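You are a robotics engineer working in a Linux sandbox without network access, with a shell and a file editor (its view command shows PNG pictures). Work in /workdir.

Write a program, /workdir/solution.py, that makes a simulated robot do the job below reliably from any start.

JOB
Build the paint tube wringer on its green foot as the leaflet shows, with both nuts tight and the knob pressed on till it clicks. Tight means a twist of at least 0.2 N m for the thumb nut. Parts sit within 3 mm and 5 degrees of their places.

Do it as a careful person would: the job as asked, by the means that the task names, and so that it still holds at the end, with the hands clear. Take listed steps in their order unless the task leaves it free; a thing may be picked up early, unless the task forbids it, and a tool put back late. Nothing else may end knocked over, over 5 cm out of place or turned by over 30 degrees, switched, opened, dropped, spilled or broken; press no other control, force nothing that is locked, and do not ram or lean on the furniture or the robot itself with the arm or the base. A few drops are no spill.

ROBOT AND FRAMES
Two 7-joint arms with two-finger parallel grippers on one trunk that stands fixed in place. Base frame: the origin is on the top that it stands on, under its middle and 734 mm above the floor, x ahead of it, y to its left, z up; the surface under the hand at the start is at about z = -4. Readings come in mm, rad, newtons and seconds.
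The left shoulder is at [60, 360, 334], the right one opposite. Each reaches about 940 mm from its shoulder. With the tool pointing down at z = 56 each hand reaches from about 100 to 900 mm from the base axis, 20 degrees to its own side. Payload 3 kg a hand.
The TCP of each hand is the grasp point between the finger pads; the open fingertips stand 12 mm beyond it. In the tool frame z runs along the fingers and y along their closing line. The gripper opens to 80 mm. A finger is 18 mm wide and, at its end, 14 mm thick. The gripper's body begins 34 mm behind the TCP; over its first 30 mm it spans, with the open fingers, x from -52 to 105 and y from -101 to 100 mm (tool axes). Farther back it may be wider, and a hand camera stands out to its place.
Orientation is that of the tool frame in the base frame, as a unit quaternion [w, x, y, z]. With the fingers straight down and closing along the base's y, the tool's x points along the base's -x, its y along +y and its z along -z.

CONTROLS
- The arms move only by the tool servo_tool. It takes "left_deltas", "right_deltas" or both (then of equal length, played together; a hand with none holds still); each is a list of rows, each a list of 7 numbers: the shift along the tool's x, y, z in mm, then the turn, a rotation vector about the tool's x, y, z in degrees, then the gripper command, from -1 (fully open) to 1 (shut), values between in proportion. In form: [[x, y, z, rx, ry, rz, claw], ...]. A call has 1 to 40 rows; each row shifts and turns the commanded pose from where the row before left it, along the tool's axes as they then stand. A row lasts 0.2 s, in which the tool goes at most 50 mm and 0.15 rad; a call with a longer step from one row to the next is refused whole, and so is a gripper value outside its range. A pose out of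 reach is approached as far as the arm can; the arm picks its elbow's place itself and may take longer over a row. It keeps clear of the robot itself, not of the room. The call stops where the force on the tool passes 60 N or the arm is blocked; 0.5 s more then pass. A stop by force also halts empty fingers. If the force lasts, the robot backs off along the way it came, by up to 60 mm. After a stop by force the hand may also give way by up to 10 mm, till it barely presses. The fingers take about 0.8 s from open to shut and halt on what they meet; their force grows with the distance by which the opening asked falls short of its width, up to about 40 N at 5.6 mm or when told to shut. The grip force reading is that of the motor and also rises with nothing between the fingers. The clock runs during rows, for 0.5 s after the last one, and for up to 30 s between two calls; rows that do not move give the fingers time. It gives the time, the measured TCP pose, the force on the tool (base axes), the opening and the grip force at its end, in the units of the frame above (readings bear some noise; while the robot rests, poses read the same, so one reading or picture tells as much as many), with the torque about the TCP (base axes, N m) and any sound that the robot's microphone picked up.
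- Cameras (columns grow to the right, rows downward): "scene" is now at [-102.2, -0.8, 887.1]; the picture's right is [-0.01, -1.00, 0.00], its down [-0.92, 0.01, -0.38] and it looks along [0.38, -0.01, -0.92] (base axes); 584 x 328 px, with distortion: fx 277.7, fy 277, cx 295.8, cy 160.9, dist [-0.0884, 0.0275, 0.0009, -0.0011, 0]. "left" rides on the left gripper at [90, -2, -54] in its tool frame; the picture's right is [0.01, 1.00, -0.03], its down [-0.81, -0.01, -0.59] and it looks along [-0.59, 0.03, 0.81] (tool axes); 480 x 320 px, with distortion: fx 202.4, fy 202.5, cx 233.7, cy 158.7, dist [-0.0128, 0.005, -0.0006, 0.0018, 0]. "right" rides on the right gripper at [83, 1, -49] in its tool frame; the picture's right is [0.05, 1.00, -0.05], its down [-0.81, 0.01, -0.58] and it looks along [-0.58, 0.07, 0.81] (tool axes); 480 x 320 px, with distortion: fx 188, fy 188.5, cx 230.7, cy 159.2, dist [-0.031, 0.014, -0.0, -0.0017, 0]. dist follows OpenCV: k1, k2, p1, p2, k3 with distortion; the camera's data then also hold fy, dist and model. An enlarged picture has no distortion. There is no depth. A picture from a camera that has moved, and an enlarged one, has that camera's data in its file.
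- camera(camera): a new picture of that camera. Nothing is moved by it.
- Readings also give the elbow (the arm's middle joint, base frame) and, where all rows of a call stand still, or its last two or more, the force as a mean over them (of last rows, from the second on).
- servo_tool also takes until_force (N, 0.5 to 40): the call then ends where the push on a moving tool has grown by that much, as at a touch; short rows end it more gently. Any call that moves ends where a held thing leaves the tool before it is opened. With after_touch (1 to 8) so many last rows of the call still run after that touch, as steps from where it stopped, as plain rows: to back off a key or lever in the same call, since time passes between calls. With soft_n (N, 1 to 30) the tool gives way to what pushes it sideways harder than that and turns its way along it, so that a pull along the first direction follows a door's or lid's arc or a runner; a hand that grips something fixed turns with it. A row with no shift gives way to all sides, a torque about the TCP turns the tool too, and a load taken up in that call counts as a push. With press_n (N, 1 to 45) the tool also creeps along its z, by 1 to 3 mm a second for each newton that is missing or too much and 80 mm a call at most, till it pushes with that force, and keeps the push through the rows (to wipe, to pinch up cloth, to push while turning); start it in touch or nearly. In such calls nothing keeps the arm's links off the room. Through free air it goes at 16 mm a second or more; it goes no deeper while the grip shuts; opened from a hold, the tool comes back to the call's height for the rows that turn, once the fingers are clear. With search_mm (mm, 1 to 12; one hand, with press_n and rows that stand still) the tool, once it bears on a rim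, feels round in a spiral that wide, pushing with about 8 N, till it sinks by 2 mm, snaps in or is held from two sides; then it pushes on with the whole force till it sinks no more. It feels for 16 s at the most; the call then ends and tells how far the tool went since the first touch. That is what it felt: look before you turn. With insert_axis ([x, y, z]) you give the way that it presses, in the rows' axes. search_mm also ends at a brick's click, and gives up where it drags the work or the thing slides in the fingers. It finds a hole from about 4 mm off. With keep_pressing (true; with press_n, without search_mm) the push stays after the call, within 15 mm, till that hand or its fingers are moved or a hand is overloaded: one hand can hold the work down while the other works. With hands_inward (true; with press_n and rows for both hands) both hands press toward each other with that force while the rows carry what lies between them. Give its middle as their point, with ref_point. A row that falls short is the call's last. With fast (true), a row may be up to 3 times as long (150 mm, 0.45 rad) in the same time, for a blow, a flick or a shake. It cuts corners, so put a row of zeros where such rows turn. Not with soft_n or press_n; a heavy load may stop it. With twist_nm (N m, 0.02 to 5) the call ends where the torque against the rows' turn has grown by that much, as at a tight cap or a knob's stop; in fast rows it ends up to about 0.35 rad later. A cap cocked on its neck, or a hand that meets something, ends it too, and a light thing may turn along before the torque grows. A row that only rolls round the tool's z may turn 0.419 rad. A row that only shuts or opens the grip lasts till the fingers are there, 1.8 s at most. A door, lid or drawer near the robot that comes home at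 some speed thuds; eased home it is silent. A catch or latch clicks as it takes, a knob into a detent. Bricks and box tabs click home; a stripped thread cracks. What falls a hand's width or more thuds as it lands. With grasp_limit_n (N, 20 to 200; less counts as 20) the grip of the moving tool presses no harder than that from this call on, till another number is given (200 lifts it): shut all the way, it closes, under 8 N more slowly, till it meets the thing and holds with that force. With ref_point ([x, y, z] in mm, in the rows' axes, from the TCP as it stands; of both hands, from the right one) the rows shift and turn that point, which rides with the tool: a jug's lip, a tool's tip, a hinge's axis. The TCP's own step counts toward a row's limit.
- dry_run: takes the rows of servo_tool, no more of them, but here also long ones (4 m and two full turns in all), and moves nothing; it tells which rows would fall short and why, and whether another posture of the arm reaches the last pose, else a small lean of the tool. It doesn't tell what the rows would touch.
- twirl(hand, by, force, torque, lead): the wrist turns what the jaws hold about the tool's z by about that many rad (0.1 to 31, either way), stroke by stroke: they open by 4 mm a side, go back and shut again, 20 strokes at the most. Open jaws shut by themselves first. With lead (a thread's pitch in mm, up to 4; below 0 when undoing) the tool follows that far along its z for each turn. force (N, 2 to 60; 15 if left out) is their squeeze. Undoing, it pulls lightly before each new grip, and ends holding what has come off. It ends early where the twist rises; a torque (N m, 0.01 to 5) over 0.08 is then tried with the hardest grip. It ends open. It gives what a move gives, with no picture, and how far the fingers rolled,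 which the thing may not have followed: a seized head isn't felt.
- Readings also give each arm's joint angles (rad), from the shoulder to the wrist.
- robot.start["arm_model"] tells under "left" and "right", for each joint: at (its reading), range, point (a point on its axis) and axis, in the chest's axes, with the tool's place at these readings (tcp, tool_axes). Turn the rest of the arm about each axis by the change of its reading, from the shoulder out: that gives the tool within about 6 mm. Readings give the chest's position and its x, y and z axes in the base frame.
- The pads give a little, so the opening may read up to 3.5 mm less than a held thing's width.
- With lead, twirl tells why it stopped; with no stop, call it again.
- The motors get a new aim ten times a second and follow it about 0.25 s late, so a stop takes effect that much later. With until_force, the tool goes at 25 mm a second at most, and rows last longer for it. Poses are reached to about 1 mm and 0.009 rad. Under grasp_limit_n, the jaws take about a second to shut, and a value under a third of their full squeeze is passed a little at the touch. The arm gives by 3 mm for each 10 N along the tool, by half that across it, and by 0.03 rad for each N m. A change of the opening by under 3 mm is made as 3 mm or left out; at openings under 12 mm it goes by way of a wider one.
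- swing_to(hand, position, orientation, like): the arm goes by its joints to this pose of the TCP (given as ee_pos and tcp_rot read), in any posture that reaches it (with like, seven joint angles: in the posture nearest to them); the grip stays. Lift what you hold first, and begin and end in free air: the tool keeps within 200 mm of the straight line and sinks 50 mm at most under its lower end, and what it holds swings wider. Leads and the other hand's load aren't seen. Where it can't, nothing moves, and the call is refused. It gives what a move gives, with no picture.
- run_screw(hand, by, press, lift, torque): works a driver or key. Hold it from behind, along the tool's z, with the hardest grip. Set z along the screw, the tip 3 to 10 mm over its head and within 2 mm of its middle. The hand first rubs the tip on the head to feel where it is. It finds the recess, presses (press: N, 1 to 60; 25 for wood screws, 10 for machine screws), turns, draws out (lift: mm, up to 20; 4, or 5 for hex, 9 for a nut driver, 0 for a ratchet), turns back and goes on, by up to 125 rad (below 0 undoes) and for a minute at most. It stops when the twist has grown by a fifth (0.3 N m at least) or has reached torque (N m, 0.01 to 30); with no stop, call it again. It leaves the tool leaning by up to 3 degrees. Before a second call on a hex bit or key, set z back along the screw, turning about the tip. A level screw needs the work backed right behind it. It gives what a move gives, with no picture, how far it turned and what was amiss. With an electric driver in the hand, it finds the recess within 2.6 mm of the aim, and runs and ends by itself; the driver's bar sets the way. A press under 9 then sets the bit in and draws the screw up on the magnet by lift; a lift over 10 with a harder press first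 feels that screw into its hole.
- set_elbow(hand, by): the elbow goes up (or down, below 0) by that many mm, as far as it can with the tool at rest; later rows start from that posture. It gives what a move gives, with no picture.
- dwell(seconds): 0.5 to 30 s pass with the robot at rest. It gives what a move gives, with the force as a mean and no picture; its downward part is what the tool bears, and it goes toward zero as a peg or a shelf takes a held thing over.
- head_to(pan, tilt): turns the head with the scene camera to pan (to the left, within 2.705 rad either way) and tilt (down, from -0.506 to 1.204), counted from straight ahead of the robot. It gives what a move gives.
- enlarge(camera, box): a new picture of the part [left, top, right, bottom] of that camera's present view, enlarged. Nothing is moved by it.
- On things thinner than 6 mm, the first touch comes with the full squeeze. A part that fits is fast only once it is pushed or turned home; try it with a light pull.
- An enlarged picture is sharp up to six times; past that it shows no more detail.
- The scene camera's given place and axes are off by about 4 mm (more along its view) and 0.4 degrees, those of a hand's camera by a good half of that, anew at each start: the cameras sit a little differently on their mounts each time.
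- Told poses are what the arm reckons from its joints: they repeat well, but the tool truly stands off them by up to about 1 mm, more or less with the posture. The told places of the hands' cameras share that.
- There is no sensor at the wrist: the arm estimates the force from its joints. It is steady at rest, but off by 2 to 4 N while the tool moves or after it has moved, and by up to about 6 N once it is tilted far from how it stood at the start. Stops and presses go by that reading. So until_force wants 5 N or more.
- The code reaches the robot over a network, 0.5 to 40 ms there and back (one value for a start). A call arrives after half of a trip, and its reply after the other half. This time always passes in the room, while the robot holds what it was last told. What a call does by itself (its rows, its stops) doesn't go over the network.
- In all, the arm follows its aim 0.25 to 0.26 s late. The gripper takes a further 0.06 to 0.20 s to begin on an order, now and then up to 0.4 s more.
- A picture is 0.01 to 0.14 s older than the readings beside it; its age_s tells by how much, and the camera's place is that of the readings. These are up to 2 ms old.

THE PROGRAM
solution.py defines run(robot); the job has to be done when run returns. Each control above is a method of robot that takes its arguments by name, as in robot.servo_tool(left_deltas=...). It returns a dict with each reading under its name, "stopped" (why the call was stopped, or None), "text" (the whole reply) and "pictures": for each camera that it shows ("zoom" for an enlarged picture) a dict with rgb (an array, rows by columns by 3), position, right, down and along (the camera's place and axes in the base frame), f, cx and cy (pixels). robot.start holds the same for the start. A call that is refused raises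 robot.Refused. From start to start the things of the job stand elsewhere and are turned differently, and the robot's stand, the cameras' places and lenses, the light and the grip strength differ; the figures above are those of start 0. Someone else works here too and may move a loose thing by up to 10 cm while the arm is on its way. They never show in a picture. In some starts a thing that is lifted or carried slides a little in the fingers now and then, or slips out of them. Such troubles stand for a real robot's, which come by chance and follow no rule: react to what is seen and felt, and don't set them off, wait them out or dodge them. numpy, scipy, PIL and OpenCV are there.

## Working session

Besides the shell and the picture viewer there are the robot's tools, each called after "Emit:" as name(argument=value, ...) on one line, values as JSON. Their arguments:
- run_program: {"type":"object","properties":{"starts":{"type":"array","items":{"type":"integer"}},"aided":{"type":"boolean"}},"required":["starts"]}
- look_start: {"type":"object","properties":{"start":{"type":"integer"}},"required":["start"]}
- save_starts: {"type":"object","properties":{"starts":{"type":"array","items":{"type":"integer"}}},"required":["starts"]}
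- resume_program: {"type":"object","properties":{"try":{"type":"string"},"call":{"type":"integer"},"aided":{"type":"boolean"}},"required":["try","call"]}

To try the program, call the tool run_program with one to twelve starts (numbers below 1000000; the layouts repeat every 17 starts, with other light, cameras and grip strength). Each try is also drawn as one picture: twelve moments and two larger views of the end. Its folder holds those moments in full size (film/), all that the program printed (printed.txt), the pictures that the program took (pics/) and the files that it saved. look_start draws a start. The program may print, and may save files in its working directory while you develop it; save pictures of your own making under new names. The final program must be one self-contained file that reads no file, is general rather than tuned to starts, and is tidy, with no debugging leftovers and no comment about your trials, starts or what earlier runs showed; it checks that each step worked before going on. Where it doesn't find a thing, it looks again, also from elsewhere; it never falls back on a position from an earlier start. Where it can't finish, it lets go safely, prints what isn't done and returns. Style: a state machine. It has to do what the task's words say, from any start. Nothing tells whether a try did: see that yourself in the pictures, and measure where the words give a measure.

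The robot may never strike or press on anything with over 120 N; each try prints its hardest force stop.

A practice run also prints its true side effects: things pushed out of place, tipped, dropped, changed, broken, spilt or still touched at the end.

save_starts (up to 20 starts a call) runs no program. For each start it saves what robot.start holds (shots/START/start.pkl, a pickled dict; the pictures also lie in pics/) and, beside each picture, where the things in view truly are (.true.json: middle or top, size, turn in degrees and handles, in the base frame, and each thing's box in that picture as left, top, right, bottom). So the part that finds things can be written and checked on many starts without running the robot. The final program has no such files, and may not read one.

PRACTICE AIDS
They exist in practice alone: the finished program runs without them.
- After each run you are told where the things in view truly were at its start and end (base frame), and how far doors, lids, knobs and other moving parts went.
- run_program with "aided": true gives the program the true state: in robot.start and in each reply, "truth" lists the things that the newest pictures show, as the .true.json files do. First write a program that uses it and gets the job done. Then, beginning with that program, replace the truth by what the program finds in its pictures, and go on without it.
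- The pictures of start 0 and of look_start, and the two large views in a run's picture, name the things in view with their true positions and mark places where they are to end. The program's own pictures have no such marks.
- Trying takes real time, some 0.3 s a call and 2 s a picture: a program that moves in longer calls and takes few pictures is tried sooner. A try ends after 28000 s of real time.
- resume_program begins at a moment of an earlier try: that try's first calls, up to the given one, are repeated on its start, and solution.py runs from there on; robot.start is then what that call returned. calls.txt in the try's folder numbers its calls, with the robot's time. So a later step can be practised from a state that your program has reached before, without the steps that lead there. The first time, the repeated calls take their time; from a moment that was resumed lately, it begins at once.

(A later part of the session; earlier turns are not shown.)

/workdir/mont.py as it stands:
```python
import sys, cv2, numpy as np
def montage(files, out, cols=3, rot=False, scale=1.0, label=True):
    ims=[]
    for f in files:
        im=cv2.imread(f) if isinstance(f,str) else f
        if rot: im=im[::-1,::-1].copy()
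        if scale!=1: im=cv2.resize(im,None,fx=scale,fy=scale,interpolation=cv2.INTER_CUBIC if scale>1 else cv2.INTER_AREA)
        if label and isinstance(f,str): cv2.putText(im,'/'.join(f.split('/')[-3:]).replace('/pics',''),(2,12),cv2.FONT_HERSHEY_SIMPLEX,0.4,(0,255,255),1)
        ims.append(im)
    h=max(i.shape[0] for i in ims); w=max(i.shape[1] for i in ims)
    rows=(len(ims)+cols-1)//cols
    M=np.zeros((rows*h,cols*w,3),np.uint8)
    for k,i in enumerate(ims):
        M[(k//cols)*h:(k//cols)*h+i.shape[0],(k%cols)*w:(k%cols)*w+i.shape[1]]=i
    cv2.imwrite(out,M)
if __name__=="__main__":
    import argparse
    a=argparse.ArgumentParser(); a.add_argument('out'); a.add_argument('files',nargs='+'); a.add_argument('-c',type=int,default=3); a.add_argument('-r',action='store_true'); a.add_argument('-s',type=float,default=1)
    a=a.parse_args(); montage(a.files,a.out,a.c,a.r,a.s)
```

View /tmp/a.png

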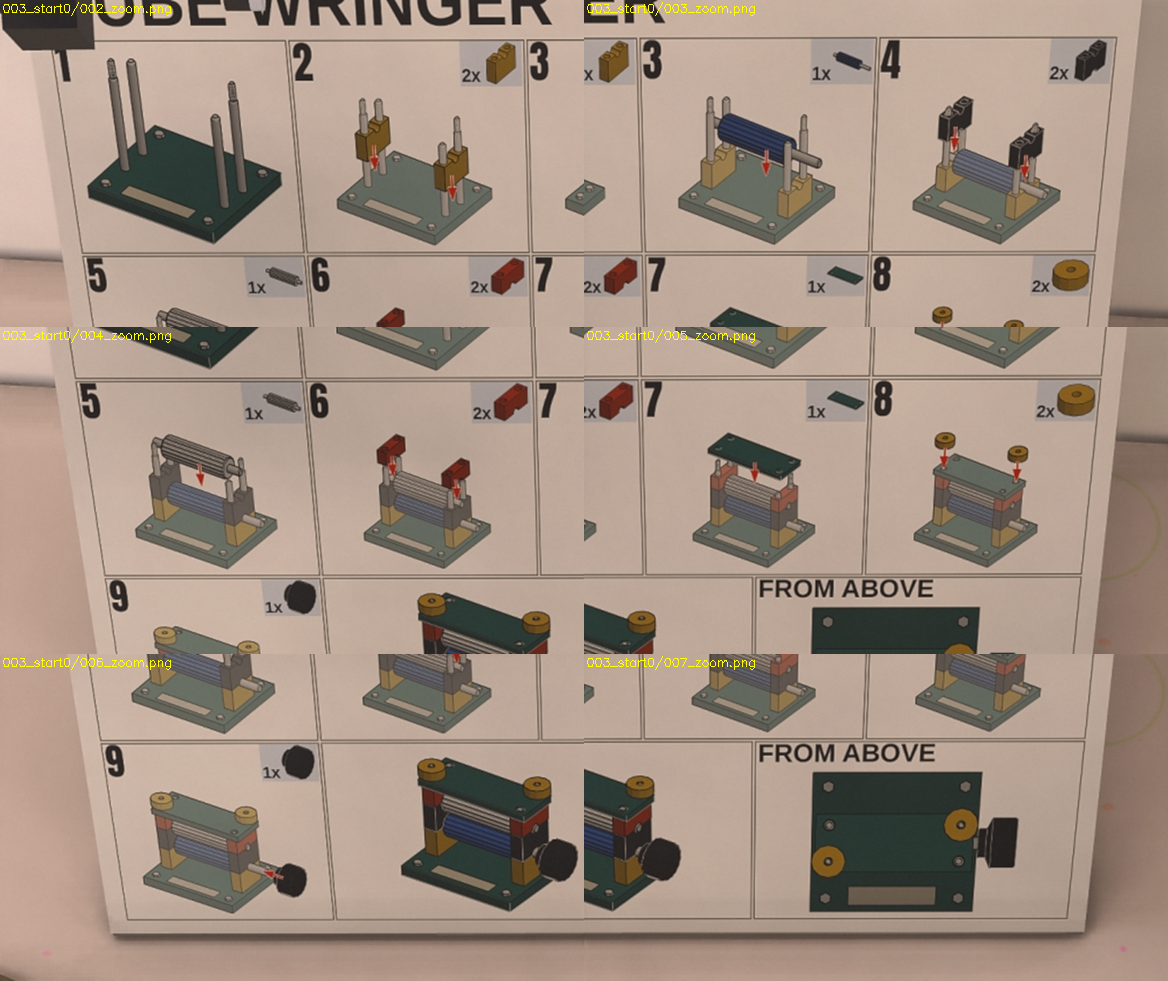

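View /tmp/b.png

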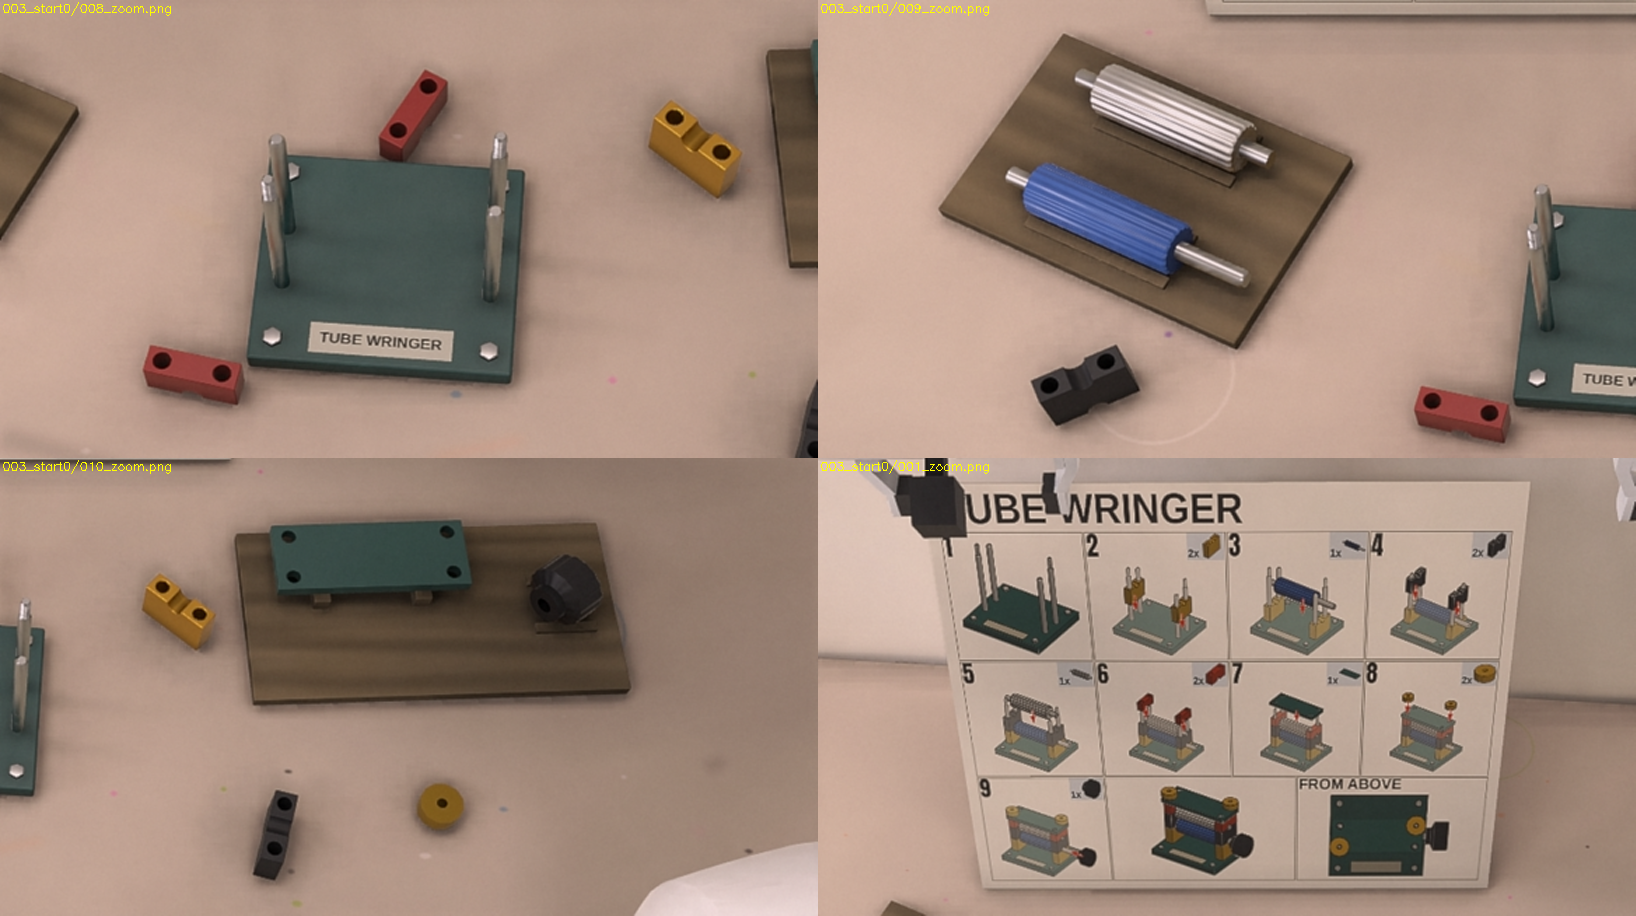

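View /tmp/c.png

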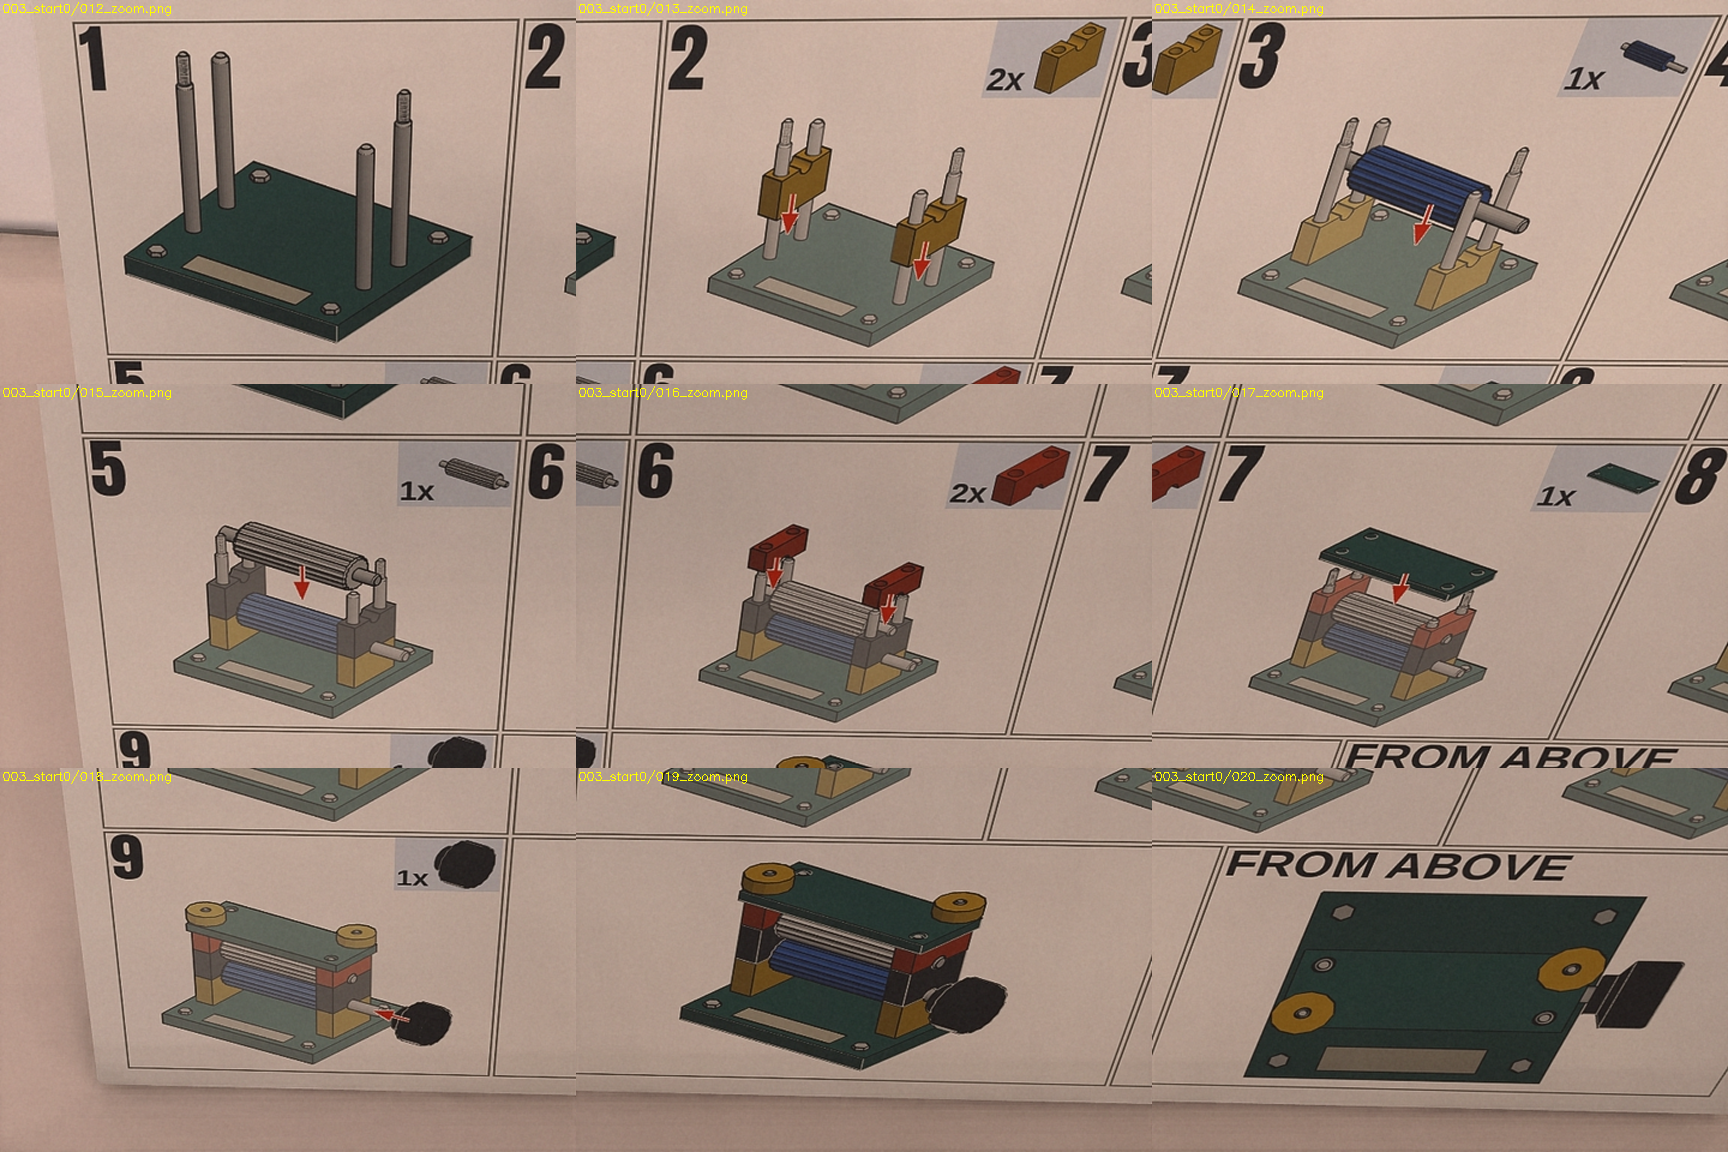

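```bash
cd /workdir; python3 mont.py /tmp/a.png $(for i in 0 1 2 3 4 5 6 7 8; do echo shots/$i/pics/000_scene.png; done) -c 3; python3 mont.py /tmp/b.png $(for i in 9 10 11 12 13 14 15 16; do echo shots/$i/pics/000_scene.png; done) -c 3; python3 - <<'EOF'
import json,collections
D=collections.defaultdict(list)
for s in range(17):
    seen={}
    for c in ['scene','left','right']:
        for t in json.load(open(f'shots/{s}/pics/000_{c}.true.json'))['things']:
            seen[(t['name'],tuple(t['centre']))]=t
    for t in seen.values(): D[t['name']].append((s,t))
for n,l in D.items():
    print(n,len(l))
    print('  ','; '.join(f"{s}:({t['centre'][0]:.0f},{t['centre'][1]:.0f}) y{t['yaw']:.0f}" + (f" t{t['tilt']}" if t['tilt'] not in (0,90) else '') for s,t in l))
    print('   sizes',collections.Counter(tuple(t['size']) for s,t in l))
    print('   z',[tuple(int(v) for v in t['foot_top_z']) for s,t in l][:17])
EOF
```

```text
brass saddle 34
   0:(399,-136) y-42; 0:(80,152) y47; 1:(236,290) y144; 1:(405,-61) y96; 2:(269,-284) y151; 2:(180,-293) y-136; 3:(276,-212) y147; 3:(147,-75) y-119; 4:(257,127) y-128; 4:(194,-19) y144; 5:(104,215) y115; 5:(193,181) y-10; 6:(156,205) y-63; 6:(254,38) y-141; 7:(405,-308) y-122; 7:(260,-405) y-78; 8:(146,22) y86; 8:(110,130) y143; 9:(223,143) y134; 9:(446,106) y174; 10:(441,42) y47; 10:(216,57) y-147; 11:(179,-41) y152; 11:(395,-99) y96; 12:(212,-73) y101; 12:(97,-122) y-167; 13:(160,145) y17; 13:(427,22) y-58; 14:(129,167) y-120; 14:(216,4) y-92; 15:(372,-318) y88; 15:(134,179) y-26; 16:(164,-117) y-120; 16:(211,73) y-32
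   sizes Counter({(15.0, 49.0, 32.0): 12, (13.0, 43.0, 28.0): 4, (14.0, 47.0, 31.0): 4, (14.0, 45.0, 29.0): 4, (13.0, 44.0, 28.0): 2, (14.0, 45.0, 30.0): 2, (15.0, 50.0, 32.0): 2, (13.0, 44.0, 29.0): 2, (15.0, 48.0, 31.0): 2})
   z [(-4, 25), (-4, 25), (-2, 30), (-2, 30), (-10, 18), (-10, 18), (-6, 26), (-6, 26), (-8, 23), (-8, 23), (0, 29), (0, 29), (-9, 21), (-9, 21), (-6, 26), (-6, 26), (-2, 26)]
spacer block 34
   0:(303,283) y25; 0:(251,-183) y-107; 1:(389,49) y150; 1:(221,-177) y-134; 2:(389,-296) y30; 2:(380,-529) y86; 3:(429,-281) y-110; 3:(233,-603) y74; 4:(493,444) y-73; 4:(470,124) y144; 5:(167,-87) y11; 5:(300,188) y-35; 6:(226,-77) y-94; 6:(471,-164) y-122; 7:(194,43) y35; 7:(534,-469) y168; 8:(468,67) y-144; 8:(231,-141) y-138; 9:(408,178) y101; 9:(297,285) y-180; 10:(182,11) y121; 10:(152,-112) y60; 11:(200,240) y0; 11:(170,-216) y-30; 12:(63,151) y-39; 12:(228,-350) y-48; 13:(233,282) y38; 13:(136,-202) y-113; 14:(198,429) y141; 14:(280,-263) y-132; 15:(406,198) y-127; 15:(238,-260) y-159; 16:(324,316) y64; 16:(246,-4) y76
   sizes Counter({(15.0, 49.0, 32.0): 12, (13.0, 43.0, 28.0): 4, (14.0, 47.0, 31.0): 4, (14.0, 45.0, 29.0): 4, (13.0, 44.0, 28.0): 2, (14.0, 45.0, 30.0): 2, (15.0, 50.0, 32.0): 2, (13.0, 44.0, 29.0): 2, (15.0, 48.0, 31.0): 2})
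   z [(-4, 25), (-4, 25), (-2, 30), (-2, 30), (-10, 18), (-10, 18), (-6, 26), (-6, 26), (-8, 23), (-8, 23), (0, 29), (0, 29), (-9, 21), (-9, 21), (-6, 26), (-6, 26), (-2, 26)]
top block 29
   0:(287,101) y166; 0:(422,-2) y58; 1:(219,72) y-74; 1:(138,-149) y-63; 3:(520,-482) y13; 3:(184,-32) y106; 4:(526,342) y139; 4:(363,6) y78; 5:(413,-31) y-49; 5:(498,-273) y-118; 6:(262,343) y-76; 7:(258,-102) y-123; 8:(425,-70) y-57; 8:(161,-214) y116; 9:(164,64) y3; 9:(333,-213) y-66; 10:(290,302) y38; 10:(231,-55) y108; 11:(326,319) y103; 12:(415,120) y-117; 12:(156,-163) y23; 13:(281,229) y-88; 13:(206,108) y16; 14:(383,220) y37; 14:(270,45) y-87; 15:(421,109) y61; 15:(285,272) y108; 16:(322,263) y-88; 16:(170,15) y174
   sizes Counter({(15.0, 49.0, 21.0): 11, (13.0, 44.0, 19.0): 4, (14.0, 45.0, 20.0): 3, (14.0, 47.0, 21.0): 2, (14.0, 45.0, 19.0): 2, (13.0, 43.0, 19.0): 2, (14.0, 47.0, 20.0): 2, (15.0, 48.0, 21.0): 2, (15.0, 50.0, 22.0): 1})
   z [(-4, 15), (-4, 15), (-2, 20), (-2, 20), (-6, 15), (-6, 15), (-8, 13), (-8, 13), (0, 19), (0, 19), (-9, 11), (-6, 15), (-2, 17), (-2, 17), (-8, 13), (0, 21), (-5, 14)]
drive roller 17
   0:(386,268) y153; 1:(360,169) y-155; 2:(318,-148) y25; 3:(397,-143) y37; 4:(380,272) y-10; 5:(301,305) y-1; 6:(368,191) y-175; 7:(358,33) y-172; 8:(296,177) y149; 9:(425,314) y5; 10:(387,178) y-173; 11:(307,140) y-165; 12:(449,-269) y23; 13:(351,392) y158; 14:(328,-106) y166; 15:(349,326) y3; 16:(420,241) y-7
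   sizes Counter({(29.0, 29.0, 153.0): 3, (26.0, 26.0, 136.0): 2, (29.0, 29.0, 155.0): 2, (28.0, 28.0, 149.0): 1, (27.0, 27.0, 140.0): 1, (27.0, 27.0, 142.0): 1, (26.0, 26.0, 135.0): 1, (28.0, 28.0, 148.0): 1, (27.0, 27.0, 141.0): 1, (30.0, 30.0, 155.0): 1, (26.0, 26.0, 138.0): 1, (29.0, 29.0, 150.0): 1, (29.0, 29.0, 154.0): 1})
   z [(3, 32), (5, 35), (-4, 25), (2, 31), (0, 30), (7, 34), (-2, 27), (1, 31), (4, 32), (-1, 30), (3, 31), (0, 31), (3, 31), (-1, 30), (0, 31), (4, 34), (5, 38)]
top roller 17
   0:(449,251) y-27; 1:(407,205) y25; 2:(365,-113) y25; 3:(455,-146) y165; 4:(447,272) y170; 5:(364,332) y3; 6:(428,207) y-175; 7:(414,52) y-172; 8:(353,157) y-31; 9:(489,332) y5; 10:(443,196) y7; 11:(364,167) y-165; 12:(398,-304) y-157; 13:(415,380) y158; 14:(387,-107) y-14; 15:(413,342) y3; 16:(486,245) y-7
   sizes Counter({(29.0, 29.0, 128.0): 2, (29.0, 29.0, 127.0): 2, (27.0, 27.0, 118.0): 2, (29.0, 29.0, 129.0): 2, (26.0, 26.0, 114.0): 1, (26.0, 26.0, 113.0): 1, (28.0, 28.0, 124.0): 1, (27.0, 27.0, 117.0): 1, (26.0, 26.0, 112.0): 1, (28.0, 28.0, 123.0): 1, (30.0, 30.0, 130.0): 1, (26.0, 26.0, 115.0): 1, (29.0, 29.0, 125.0): 1})
   z [(3, 32), (4, 36), (-4, 25), (2, 31), (-1, 31), (6, 35), (-2, 27), (1, 31), (4, 33), (-1, 30), (3, 31), (0, 31), (2, 32), (-1, 30), (0, 31), (3, 35), (5, 38)]
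bridge plate 17
   0:(432,-255) y-89; 1:(474,-306) y-137; 2:(320,-706) y-71; 3:(432,-499) y98; 4:(413,-130) y-87; 5:(347,-212) y76; 6:(388,-250) y-105; 7:(455,-451) y-80; 8:(340,-304) y118; 9:(430,-152) y-145; 10:(320,-301) y-52; 11:(442,-290) y-112; 12:(288,165) y97; 13:(388,-160) y-118; 14:(330,468) y78; 15:(480,-97) y-109; 16:(381,-269) y-111
   sizes Counter({(117.0, 45.0, 8.0): 2, (132.0, 51.0, 8.0): 2, (133.0, 52.0, 9.0): 2, (132.0, 51.0, 9.0): 1, (128.0, 50.0, 8.0): 1, (120.0, 47.0, 8.0): 1, (122.0, 47.0, 8.0): 1, (116.0, 45.0, 7.0): 1, (127.0, 49.0, 8.0): 1, (121.0, 47.0, 8.0): 1, (134.0, 52.0, 9.0): 1, (119.0, 46.0, 8.0): 1, (129.0, 50.0, 8.0): 1, (133.0, 51.0, 9.0): 1})
   z [(14, 21), (17, 26), (7, 15), (10, 19), (10, 18), (17, 24), (8, 16), (12, 20), (15, 23), (10, 18), (13, 21), (10, 19), (14, 21), (9, 18), (12, 20), (16, 24), (18, 27)]
thumb nut 33
   0:(127,-212) y-162; 0:(270,-281) y-48; 1:(215,-293) y154; 2:(304,-353) y107; 2:(448,-695) y22; 3:(533,-705) y159; 3:(338,-460) y98; 4:(108,-210) y144; 4:(302,-318) y13; 5:(212,50) y-1; 5:(99,-227) y113; 6:(365,-457) y-16; 6:(139,-82) y-87; 7:(198,-91) y90; 7:(333,-341) y112; 8:(328,-122) y-97; 8:(519,-353) y43; 9:(281,-356) y-85; 9:(168,-127) y107; 10:(264,-148) y68; 10:(447,-24) y-26; 11:(455,23) y-132; 11:(460,-45) y-144; 12:(347,-325) y-36; 12:(471,-38) y-133; 13:(164,27) y99; 13:(548,-244) y100; 14:(125,-152) y44; 14:(132,-90) y157; 15:(375,-17) y-42; 15:(463,50) y-64; 16:(390,-108) y30; 16:(481,112) y28
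   sizes Counter({(29.0, 29.0, 15.0): 13, (26.0, 26.0, 13.0): 4, (25.0, 25.0, 13.0): 4, (28.0, 28.0, 14.0): 4, (26.0, 26.0, 14.0): 4, (27.0, 27.0, 14.0): 2, (28.0, 28.0, 15.0): 2})
   z [(-4, 10), (-4, 10), (-2, 13), (-10, 3), (-10, 3), (-6, 9), (1, 16), (-8, 7), (-8, 7), (0, 13), (0, 13), (-9, 5), (-9, 5), (-6, 9), (-6, 9), (-2, 11), (-2, 11)]
winding knob 17
   0:(401,-366) y29 t89; 1:(428,-416) y-166; 2:(321,-815) y123; 3:(342,-594) y160; 4:(405,-234) y-179; 5:(324,-315) y141 t89; 6:(335,-345) y-15; 7:(446,-567) y10; 8:(333,-400) y-157; 9:(362,-244) y71; 10:(362,-402) y61 t91; 11:(369,-384) y-22; 12:(302,256) y4; 13:(317,-238) y152; 14:(306,366) y-178; 15:(482,-221) y-162; 16:(393,-375) y28
   sizes Counter({(44.0, 44.0, 32.0): 6, (39.0, 39.0, 28.0): 2, (42.0, 42.0, 31.0): 2, (40.0, 40.0, 29.0): 2, (40.0, 40.0, 30.0): 1, (38.0, 38.0, 28.0): 1, (39.0, 39.0, 29.0): 1, (43.0, 43.0, 32.0): 1, (43.0, 43.0, 31.0): 1})
   z [(2, 46), (4, 53), (-5, 39), (-2, 47), (-1, 44), (5, 49), (-2, 40), (1, 47), (3, 46), (-3, 45), (2, 45), (-2, 47), (1, 45), (-2, 45), (1, 46), (3, 49), (6, 53)]
leaflet 17
   0:(616,30) y-91; 1:(595,-51) y-84; 2:(592,-469) y-93; 3:(628,-259) y-85; 4:(637,73) y-97; 5:(574,83) y-87; 6:(614,-41) y-85; 7:(614,-153) y-87; 8:(613,-17) y-94; 9:(635,49) y-94; 10:(610,-22) y-89; 11:(622,14) y-86; 12:(611,11) y-85; 13:(601,141) y-88; 14:(525,208) y-90; 15:(605,130) y-83; 16:(622,-25) y-96
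   sizes Counter({(421.0, 193.0, 266.0): 2, (402.0, 184.0, 254.0): 1, (406.0, 186.0, 256.0): 1, (394.0, 181.0, 249.0): 1, (405.0, 186.0, 256.0): 1, (431.0, 198.0, 272.0): 1, (430.0, 197.0, 272.0): 1, (398.0, 182.0, 251.0): 1, (416.0, 191.0, 263.0): 1, (410.0, 188.0, 259.0): 1, (393.0, 180.0, 249.0): 1, (450.0, 207.0, 285.0): 1, (400.0, 183.0, 253.0): 1, (437.0, 200.0, 276.0): 1, (407.0, 187.0, 257.0): 1, (397.0, 182.0, 251.0): 1})
   z [(-4, 263), (-2, 252), (-10, 246), (-6, 243), (-8, 248), (0, 272), (-9, 263), (-6, 245), (-2, 261), (-8, 251), (-5, 243), (-7, 278), (-5, 248), (-8, 268), (-7, 259), (-4, 253), (-1, 250)]
roller board 16
   0:(419,266) y-117; 1:(381,193) y-65; 2:(340,-126) y-65; 3:(428,-139) y-105; 4:(415,278) y-100; 5:(331,331) y-87; 6:(397,204) y-85; 7:(385,48) y-82; 9:(457,329) y-85; 10:(414,192) y-83; 11:(333,159) y-75; 12:(426,-291) y113; 13:(385,392) y-112; 14:(359,-100) y-104; 15:(381,340) y-87; 16:(454,248) y-97
   sizes Counter({(174.0, 118.0, 11.0): 1, (171.0, 108.0, 10.0): 1, (160.0, 106.0, 11.0): 1, (176.0, 103.0, 12.0): 1, (168.0, 118.0, 12.0): 1, (179.0, 115.0, 11.0): 1, (161.0, 113.0, 11.0): 1, (160.0, 106.0, 10.0): 1, (180.0, 117.0, 11.0): 1, (161.0, 107.0, 12.0): 1, (164.0, 113.0, 10.0): 1, (170.0, 113.0, 12.0): 1, (177.0, 118.0, 12.0): 1, (175.0, 107.0, 11.0): 1, (175.0, 117.0, 12.0): 1, (169.0, 117.0, 11.0): 1})
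   z [(-4, 8), (-2, 9), (-10, 1), (-6, 5), (-8, 4), (0, 10), (-9, 2), (-6, 4), (-8, 4), (-5, 7), (-7, 3), (-5, 7), (-8, 3), (-7, 4), (-4, 8), (-1, 10)]
bridge board 10
   0:(402,-292) y-89; 1:(422,-352) y-85; 3:(370,-522) y-110; 6:(354,-277) y-105; 7:(434,-493) y-80; 9:(374,-190) y-97; 10:(319,-345) y-52; 11:(400,-313) y-112; 13:(347,-176) y-118; 15:(459,-154) y-72
   sizes Counter({(227.0, 117.0, 17.0): 1, (236.0, 117.0, 19.0): 1, (233.0, 118.0, 17.0): 1, (215.0, 103.0, 17.0): 1, (231.0, 111.0, 18.0): 1, (237.0, 115.0, 18.0): 1, (213.0, 110.0, 18.0): 1, (235.0, 119.0, 17.0): 1, (209.0, 115.0, 18.0): 1, (215.0, 110.0, 19.0): 1})
   z [(-4, 14), (-2, 18), (-6, 10), (-9, 8), (-6, 12), (-8, 10), (-5, 13), (-7, 10), (-8, 9), (-4, 16)]
head rail 5
   2:(420,43) y-29; 4:(485,599) y-34; 5:(449,599) y-28; 9:(526,620) y26; 13:(364,691) y2
   sizes Counter({(172.0, 28.0, 11.0): 1, (170.0, 28.0, 11.0): 1, (149.0, 24.0, 11.0): 1, (161.0, 26.0, 11.0): 1, (158.0, 26.0, 12.0): 1})
   z [(-10, 1), (-8, 4), (0, 11), (-8, 4), (-8, 4)]
steel cup 2
   4:(400,709) y-84; 5:(269,584) y-129
   sizes Counter({(35.0, 35.0, 29.0): 1, (38.0, 38.0, 28.0): 1})
   z [(-8, 21), (0, 27)]
```

View /tmp/a.png

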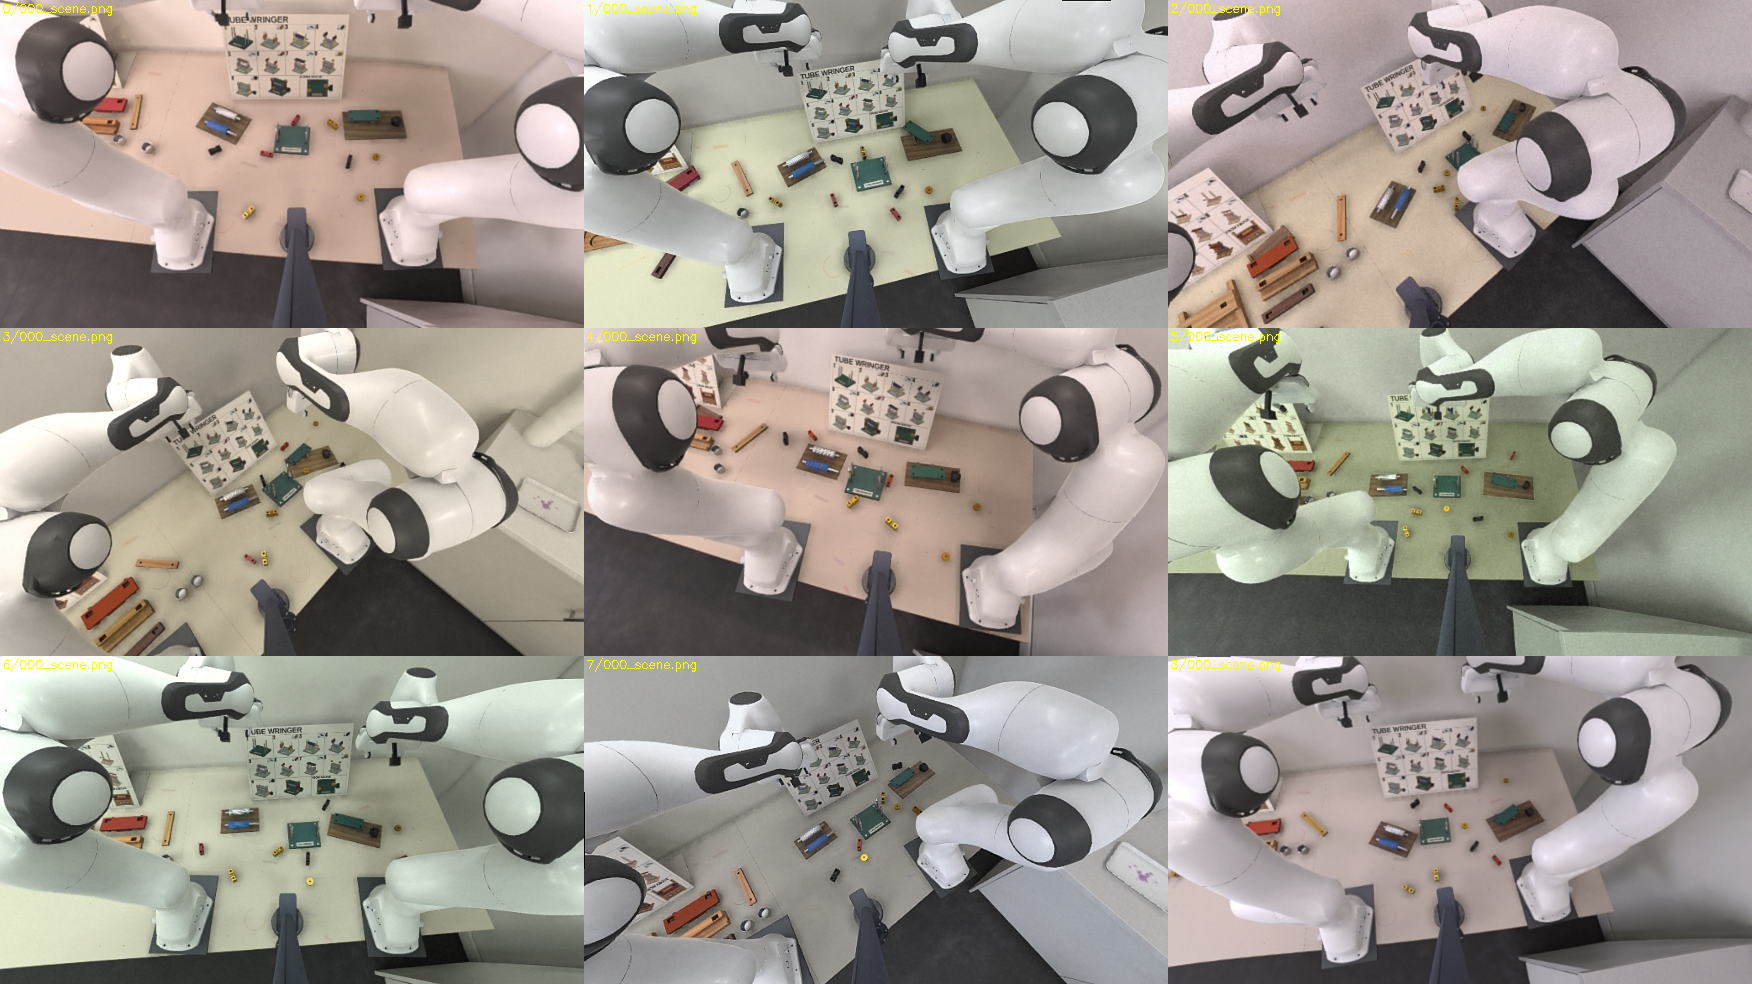

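View /tmp/b.png

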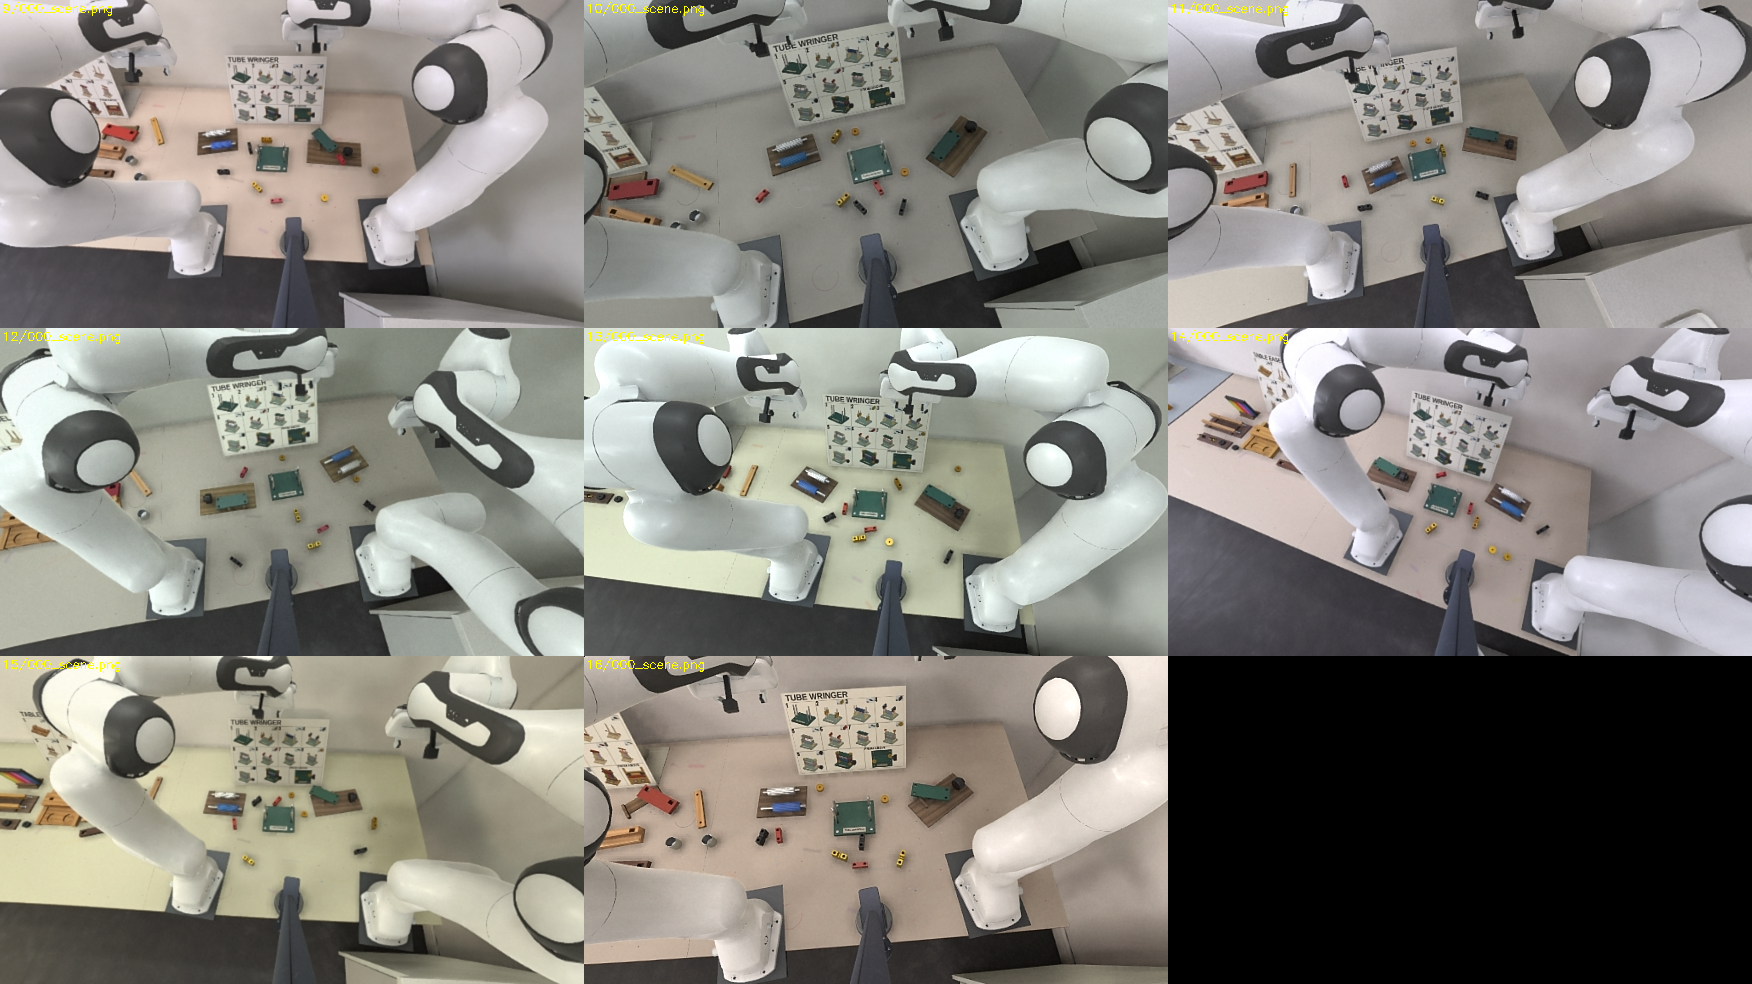

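Emit:
save_starts(starts=[17,18,19,20,29,31,34,36,53,1002,50000,999999])

```text
shots/17: start.pkl, pics/000_scene.true.json, pics/000_right.true.json, pics/000_left.true.json
shots/18: start.pkl, pics/000_scene.true.json, pics/000_right.true.json, pics/000_left.true.json
shots/19: start.pkl, pics/000_scene.true.json, pics/000_right.true.json, pics/000_left.true.json
shots/20: start.pkl, pics/000_scene.true.json, pics/000_right.true.json, pics/000_left.true.json
shots/29: start.pkl, pics/000_scene.true.json, pics/000_right.true.json, pics/000_left.true.json
shots/31: start.pkl, pics/000_scene.true.json, pics/000_right.true.json, pics/000_left.true.json
shots/34: start.pkl, pics/000_scene.true.json, pics/000_right.true.json, pics/000_left.true.json
shots/36: start.pkl, pics/000_scene.true.json, pics/000_right.true.json, pics/000_left.true.json
shots/53: start.pkl, pics/000_scene.true.json, pics/000_right.true.json, pics/000_left.true.json
shots/1002: start.pkl, pics/000_scene.true.json, pics/000_right.true.json, pics/000_left.true.json
shots/50000: start.pkl, pics/000_scene.true.json, pics/000_right.true.json, pics/000_left.true.json
shots/999999: start.pkl, pics/000_scene.true.json, pics/000_right.true.json, pics/000_left.true.json
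```

```bash
cd /workdir; python3 - <<'EOF'
import json,collections,pickle
for s in [0,17,34,2,19,36,53,1002,50000,999999]:
    seen={}
    for c in ['scene','left','right']:
        for t in json.load(open(f'shots/{s}/pics/000_{c}.true.json'))['things']:
            seen[(t['name'],tuple(t['centre']))]=t
    st=pickle.load(open(f'shots/{s}/start.pkl','rb'))
    print(s,s%17,st['left_ee_pos'],st['right_ee_pos'],st['head pan, tilt'],st['pictures']['scene']['position'],[st['pictures'][c]['f'] for c in st['pictures']],[st['pictures'][c]['rgb'].shape for c in st['pictures']],[st['pictures'][c].get('model') for c in st['pictures']])
    print('  ','; '.join(f"{t['name'][:8]}({t['centre'][0]:.0f},{t['centre'][1]:.0f},{t['centre'][2]:.0f}) y{t['yaw']:.0f} {max(t['size']):.0f}" for t in seen.values()))
EOF
```

```text
0 0 [581.0, 177.2, 330.9] [501.7, -249.1, 388.1] [-0.014, 1.18] [-1.022e+02 -8.000e-01  8.871e+02] [277.7, 188.0, 202.4] [(328, 584, 3), (320, 480, 3), (320, 480, 3)] ['radial', 'radial', 'radial']
   brass sa(399,-136,11) y-42 44; brass sa(80,152,11) y47 44; spacer b(303,283,11) y25 44; spacer b(251,-183,11) y-107 44; top bloc(287,101,6) y166 44; top bloc(422,-2,6) y58 44; drive ro(386,268,17) y153 136; top roll(449,251,17) y-27 114; bridge p(432,-255,18) y-89 117; thumb nu(127,-212,3) y-162 26; thumb nu(270,-281,3) y-48 26; winding (401,-366,24) y29 39; leaflet(616,30,129) y-91 421; roller b(419,266,2) y-117 174; bridge b(402,-292,5) y-89 227
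17 0 [544.1, 186.7, 282.6] [448.0, -294.7, 360.7] [-0.03, 1.134] [-98.9  -1.8 889.8] [203.4, 182.4, 194.4] [(328, 584, 3), (320, 480, 3), (320, 480, 3)] ['radial', 'radial', 'radial']
   brass sa(399,-136,11) y-42 44; brass sa(80,152,11) y47 44; spacer b(303,283,11) y25 44; spacer b(251,-183,11) y-107 44; top bloc(287,101,6) y166 44; top bloc(422,-2,6) y58 44; drive ro(386,268,17) y153 136; top roll(449,251,17) y-27 114; bridge p(432,-255,18) y-89 117; thumb nu(127,-212,3) y-162 26; thumb nu(270,-281,3) y-48 26; winding (401,-366,24) y29 39; leaflet(616,30,129) y-91 421; roller b(419,266,2) y-117 174; bridge b(402,-292,5) y-89 227
34 0 [558.6, 79.9, 363.5] [562.6, -355.1, 362.8] [-0.044, 1.157] [-100.5   -2.5  888.5] [281.9, 181.9, 226.8] [(328, 584, 3), (320, 480, 3), (320, 480, 3)] ['radial', 'radial', 'radial']
   brass sa(399,-136,11) y-42 44; brass sa(80,152,11) y47 44; spacer b(303,283,11) y25 44; spacer b(251,-183,11) y-107 44; top bloc(287,101,6) y166 44; top bloc(422,-2,6) y58 44; drive ro(386,268,17) y153 136; top roll(449,251,17) y-27 114; bridge p(432,-255,18) y-89 117; thumb nu(127,-212,3) y-162 26; thumb nu(270,-281,3) y-48 26; winding (401,-366,24) y29 39; leaflet(616,30,129) y-91 421; bridge b(402,-292,5) y-89 227; roller b(419,266,2) y-117 174
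2 2 [587.7, -63.3, 342.8] [376.2, -462.9, 352.0] [-0.731, 1.025] [-108.9  -46.   897.1] [265.2, 176.6, 197.3] [(328, 584, 3), (320, 480, 3), (320, 480, 3)] ['radial', 'radial', 'radial']
   brass sa(269,-284,4) y151 43; brass sa(180,-293,4) y-136 43; spacer b(389,-296,4) y30 43; spacer b(380,-529,4) y86 43; drive ro(318,-148,11) y25 136; top roll(365,-113,11) y25 113; bridge p(320,-706,11) y-71 117; thumb nu(304,-353,-3) y107 25; thumb nu(448,-695,-3) y22 25; winding (321,-815,17) y123 39; leaflet(592,-469,118) y-93 406; head rai(420,43,-4) y-29 172; roller b(340,-126,-4) y-65 160
19 2 [601.0, -99.1, 315.1] [340.3, -425.4, 365.2] [-1.002, 0.944] [-120.2  -62.1  902.7] [306.2, 186.3, 203.5] [(328, 584, 3), (320, 480, 3), (320, 480, 3)] ['radial', 'radial', 'radial']
   brass sa(269,-284,4) y151 43; brass sa(180,-293,4) y-136 43; spacer b(389,-296,4) y30 43; spacer b(380,-529,4) y86 43; top bloc(196,-456,-1) y131 43; top bloc(38,-749,-1) y-100 43; drive ro(318,-148,11) y25 136; top roll(365,-113,11) y25 113; bridge p(320,-706,11) y-71 117; thumb nu(304,-353,-3) y107 25; thumb nu(448,-695,-3) y22 25; winding (321,-815,17) y123 39; leaflet(592,-469,118) y-93 406; head rai(420,43,-4) y-29 172; roller b(340,-126,-4) y-65 160
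36 2 [480.1, -69.5, 377.9] [395.9, -422.5, 328.3] [-1.197, 1.201] [-139.4  -52.5  886. ] [229.7, 197.4, 187.8] [(328, 584, 3), (320, 480, 3), (320, 480, 3)] ['radial', 'radial', 'radial']
   brass sa(269,-284,4) y151 43; brass sa(180,-293,4) y-136 43; spacer b(389,-296,4) y30 43; spacer b(380,-529,4) y86 43; drive ro(318,-148,11) y25 136; top roll(365,-113,11) y25 113; bridge p(320,-706,11) y-71 117; thumb nu(304,-353,-3) y107 25; thumb nu(448,-695,-3) y22 25; winding (321,-815,17) y123 39; leaflet(592,-469,118) y-93 406; head rai(420,43,-4) y-29 172; roller b(340,-126,-4) y-65 160
53 2 [568.2, -2.2, 323.1] [192.3, -758.5, 286.0] [-0.979, 1.166] [-127.2  -48.9  887.9] [279.6, 199.1, 181.0] [(328, 584, 3), (320, 480, 3), (320, 480, 3)] ['radial', 'radial', 'radial']
   brass sa(269,-284,4) y151 43; brass sa(180,-293,4) y-136 43; spacer b(389,-296,4) y30 43; spacer b(380,-529,4) y86 43; top bloc(196,-456,-1) y131 43; top bloc(38,-749,-1) y-100 43; drive ro(318,-148,11) y25 136; top roll(365,-113,11) y25 113; bridge p(320,-706,11) y-71 117; thumb nu(304,-353,-3) y107 25; thumb nu(448,-695,-3) y22 25; winding (321,-815,17) y123 39; bridge b(305,-751,-1) y-71 237; head rai(420,43,-4) y-29 172; roller b(340,-126,-4) y-65 160; steel cu(277,77,4) y-79 37
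1002 16 [647.7, 247.5, 325.3] [661.8, -203.1, 292.6] [-0.124, 1.129] [-98.9  -7.7 890.2] [251.2, 219.4, 222.1] [(328, 584, 3), (320, 480, 3), (320, 480, 3)] ['radial', 'radial', 'radial']
   brass sa(164,-117,15) y-120 49; brass sa(211,73,15) y-32 49; spacer b(324,316,15) y64 49; spacer b(246,-4,15) y75 49; top bloc(322,263,10) y-88 49; top bloc(170,15,10) y174 49; drive ro(420,241,21) y-7 154; top roll(486,244,21) y-7 128; bridge p(380,-269,22) y-111 133; thumb nu(390,-108,7) y30 29; thumb nu(481,112,7) y28 29; winding (393,-375,29) y28 44; leaflet(622,-25,125) y-96 397; roller b(454,248,5) y-97 169; bridge b(356,-304,9) y-62 218
50000 3 [549.1, -109.6, 285.4] [362.0, -376.2, 357.4] [-0.646, 1.052] [-106.6  -40.3  895.2] [244.6, 192.5, 194.5] [(328, 584, 3), (320, 480, 3), (320, 480, 3)] ['radial', 'radial', 'radial']
   brass sa(276,-212,10) y147 49; brass sa(147,-75,10) y-119 49; spacer b(429,-281,10) y-110 49; spacer b(233,-603,10) y74 49; top bloc(520,-482,4) y13 49; top bloc(184,-32,4) y106 49; drive ro(397,-143,17) y37 153; top roll(455,-146,17) y165 127; bridge p(432,-499,15) y98 132; thumb nu(533,-705,1) y159 29; thumb nu(338,-460,9) y98 29; winding (342,-594,23) y160 44; leaflet(628,-259,118) y-85 394; roller b(428,-139,0) y-105 176; bridge b(370,-522,2) y-110 233
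999999 8 [603.9, 186.0, 321.0] [505.7, -233.4, 311.5] [-0.147, 1.145] [-100.2   -8.9  889.2] [300.0, 222.6, 180.7] [(328, 584, 3), (320, 480, 3), (320, 480, 3)] ['radial', 'radial', 'radial']
   brass sa(146,22,12) y86 43; brass sa(110,130,12) y143 43; spacer b(468,67,12) y-144 43; spacer b(231,-141,12) y-138 43; top bloc(425,-70,7) y-57 43; top bloc(160,-214,7) y116 43; drive ro(296,177,18) y149 135; top roll(353,157,18) y-31 112; bridge p(339,-304,19) y118 116; thumb nu(328,-122,5) y-97 25; thumb nu(519,-353,5) y43 25; winding (333,-400,25) y-157 38; leaflet(613,-17,129) y-94 416; bridge b(317,-336,7) y-74 219; roller b(327,172,3) y-121 170
```

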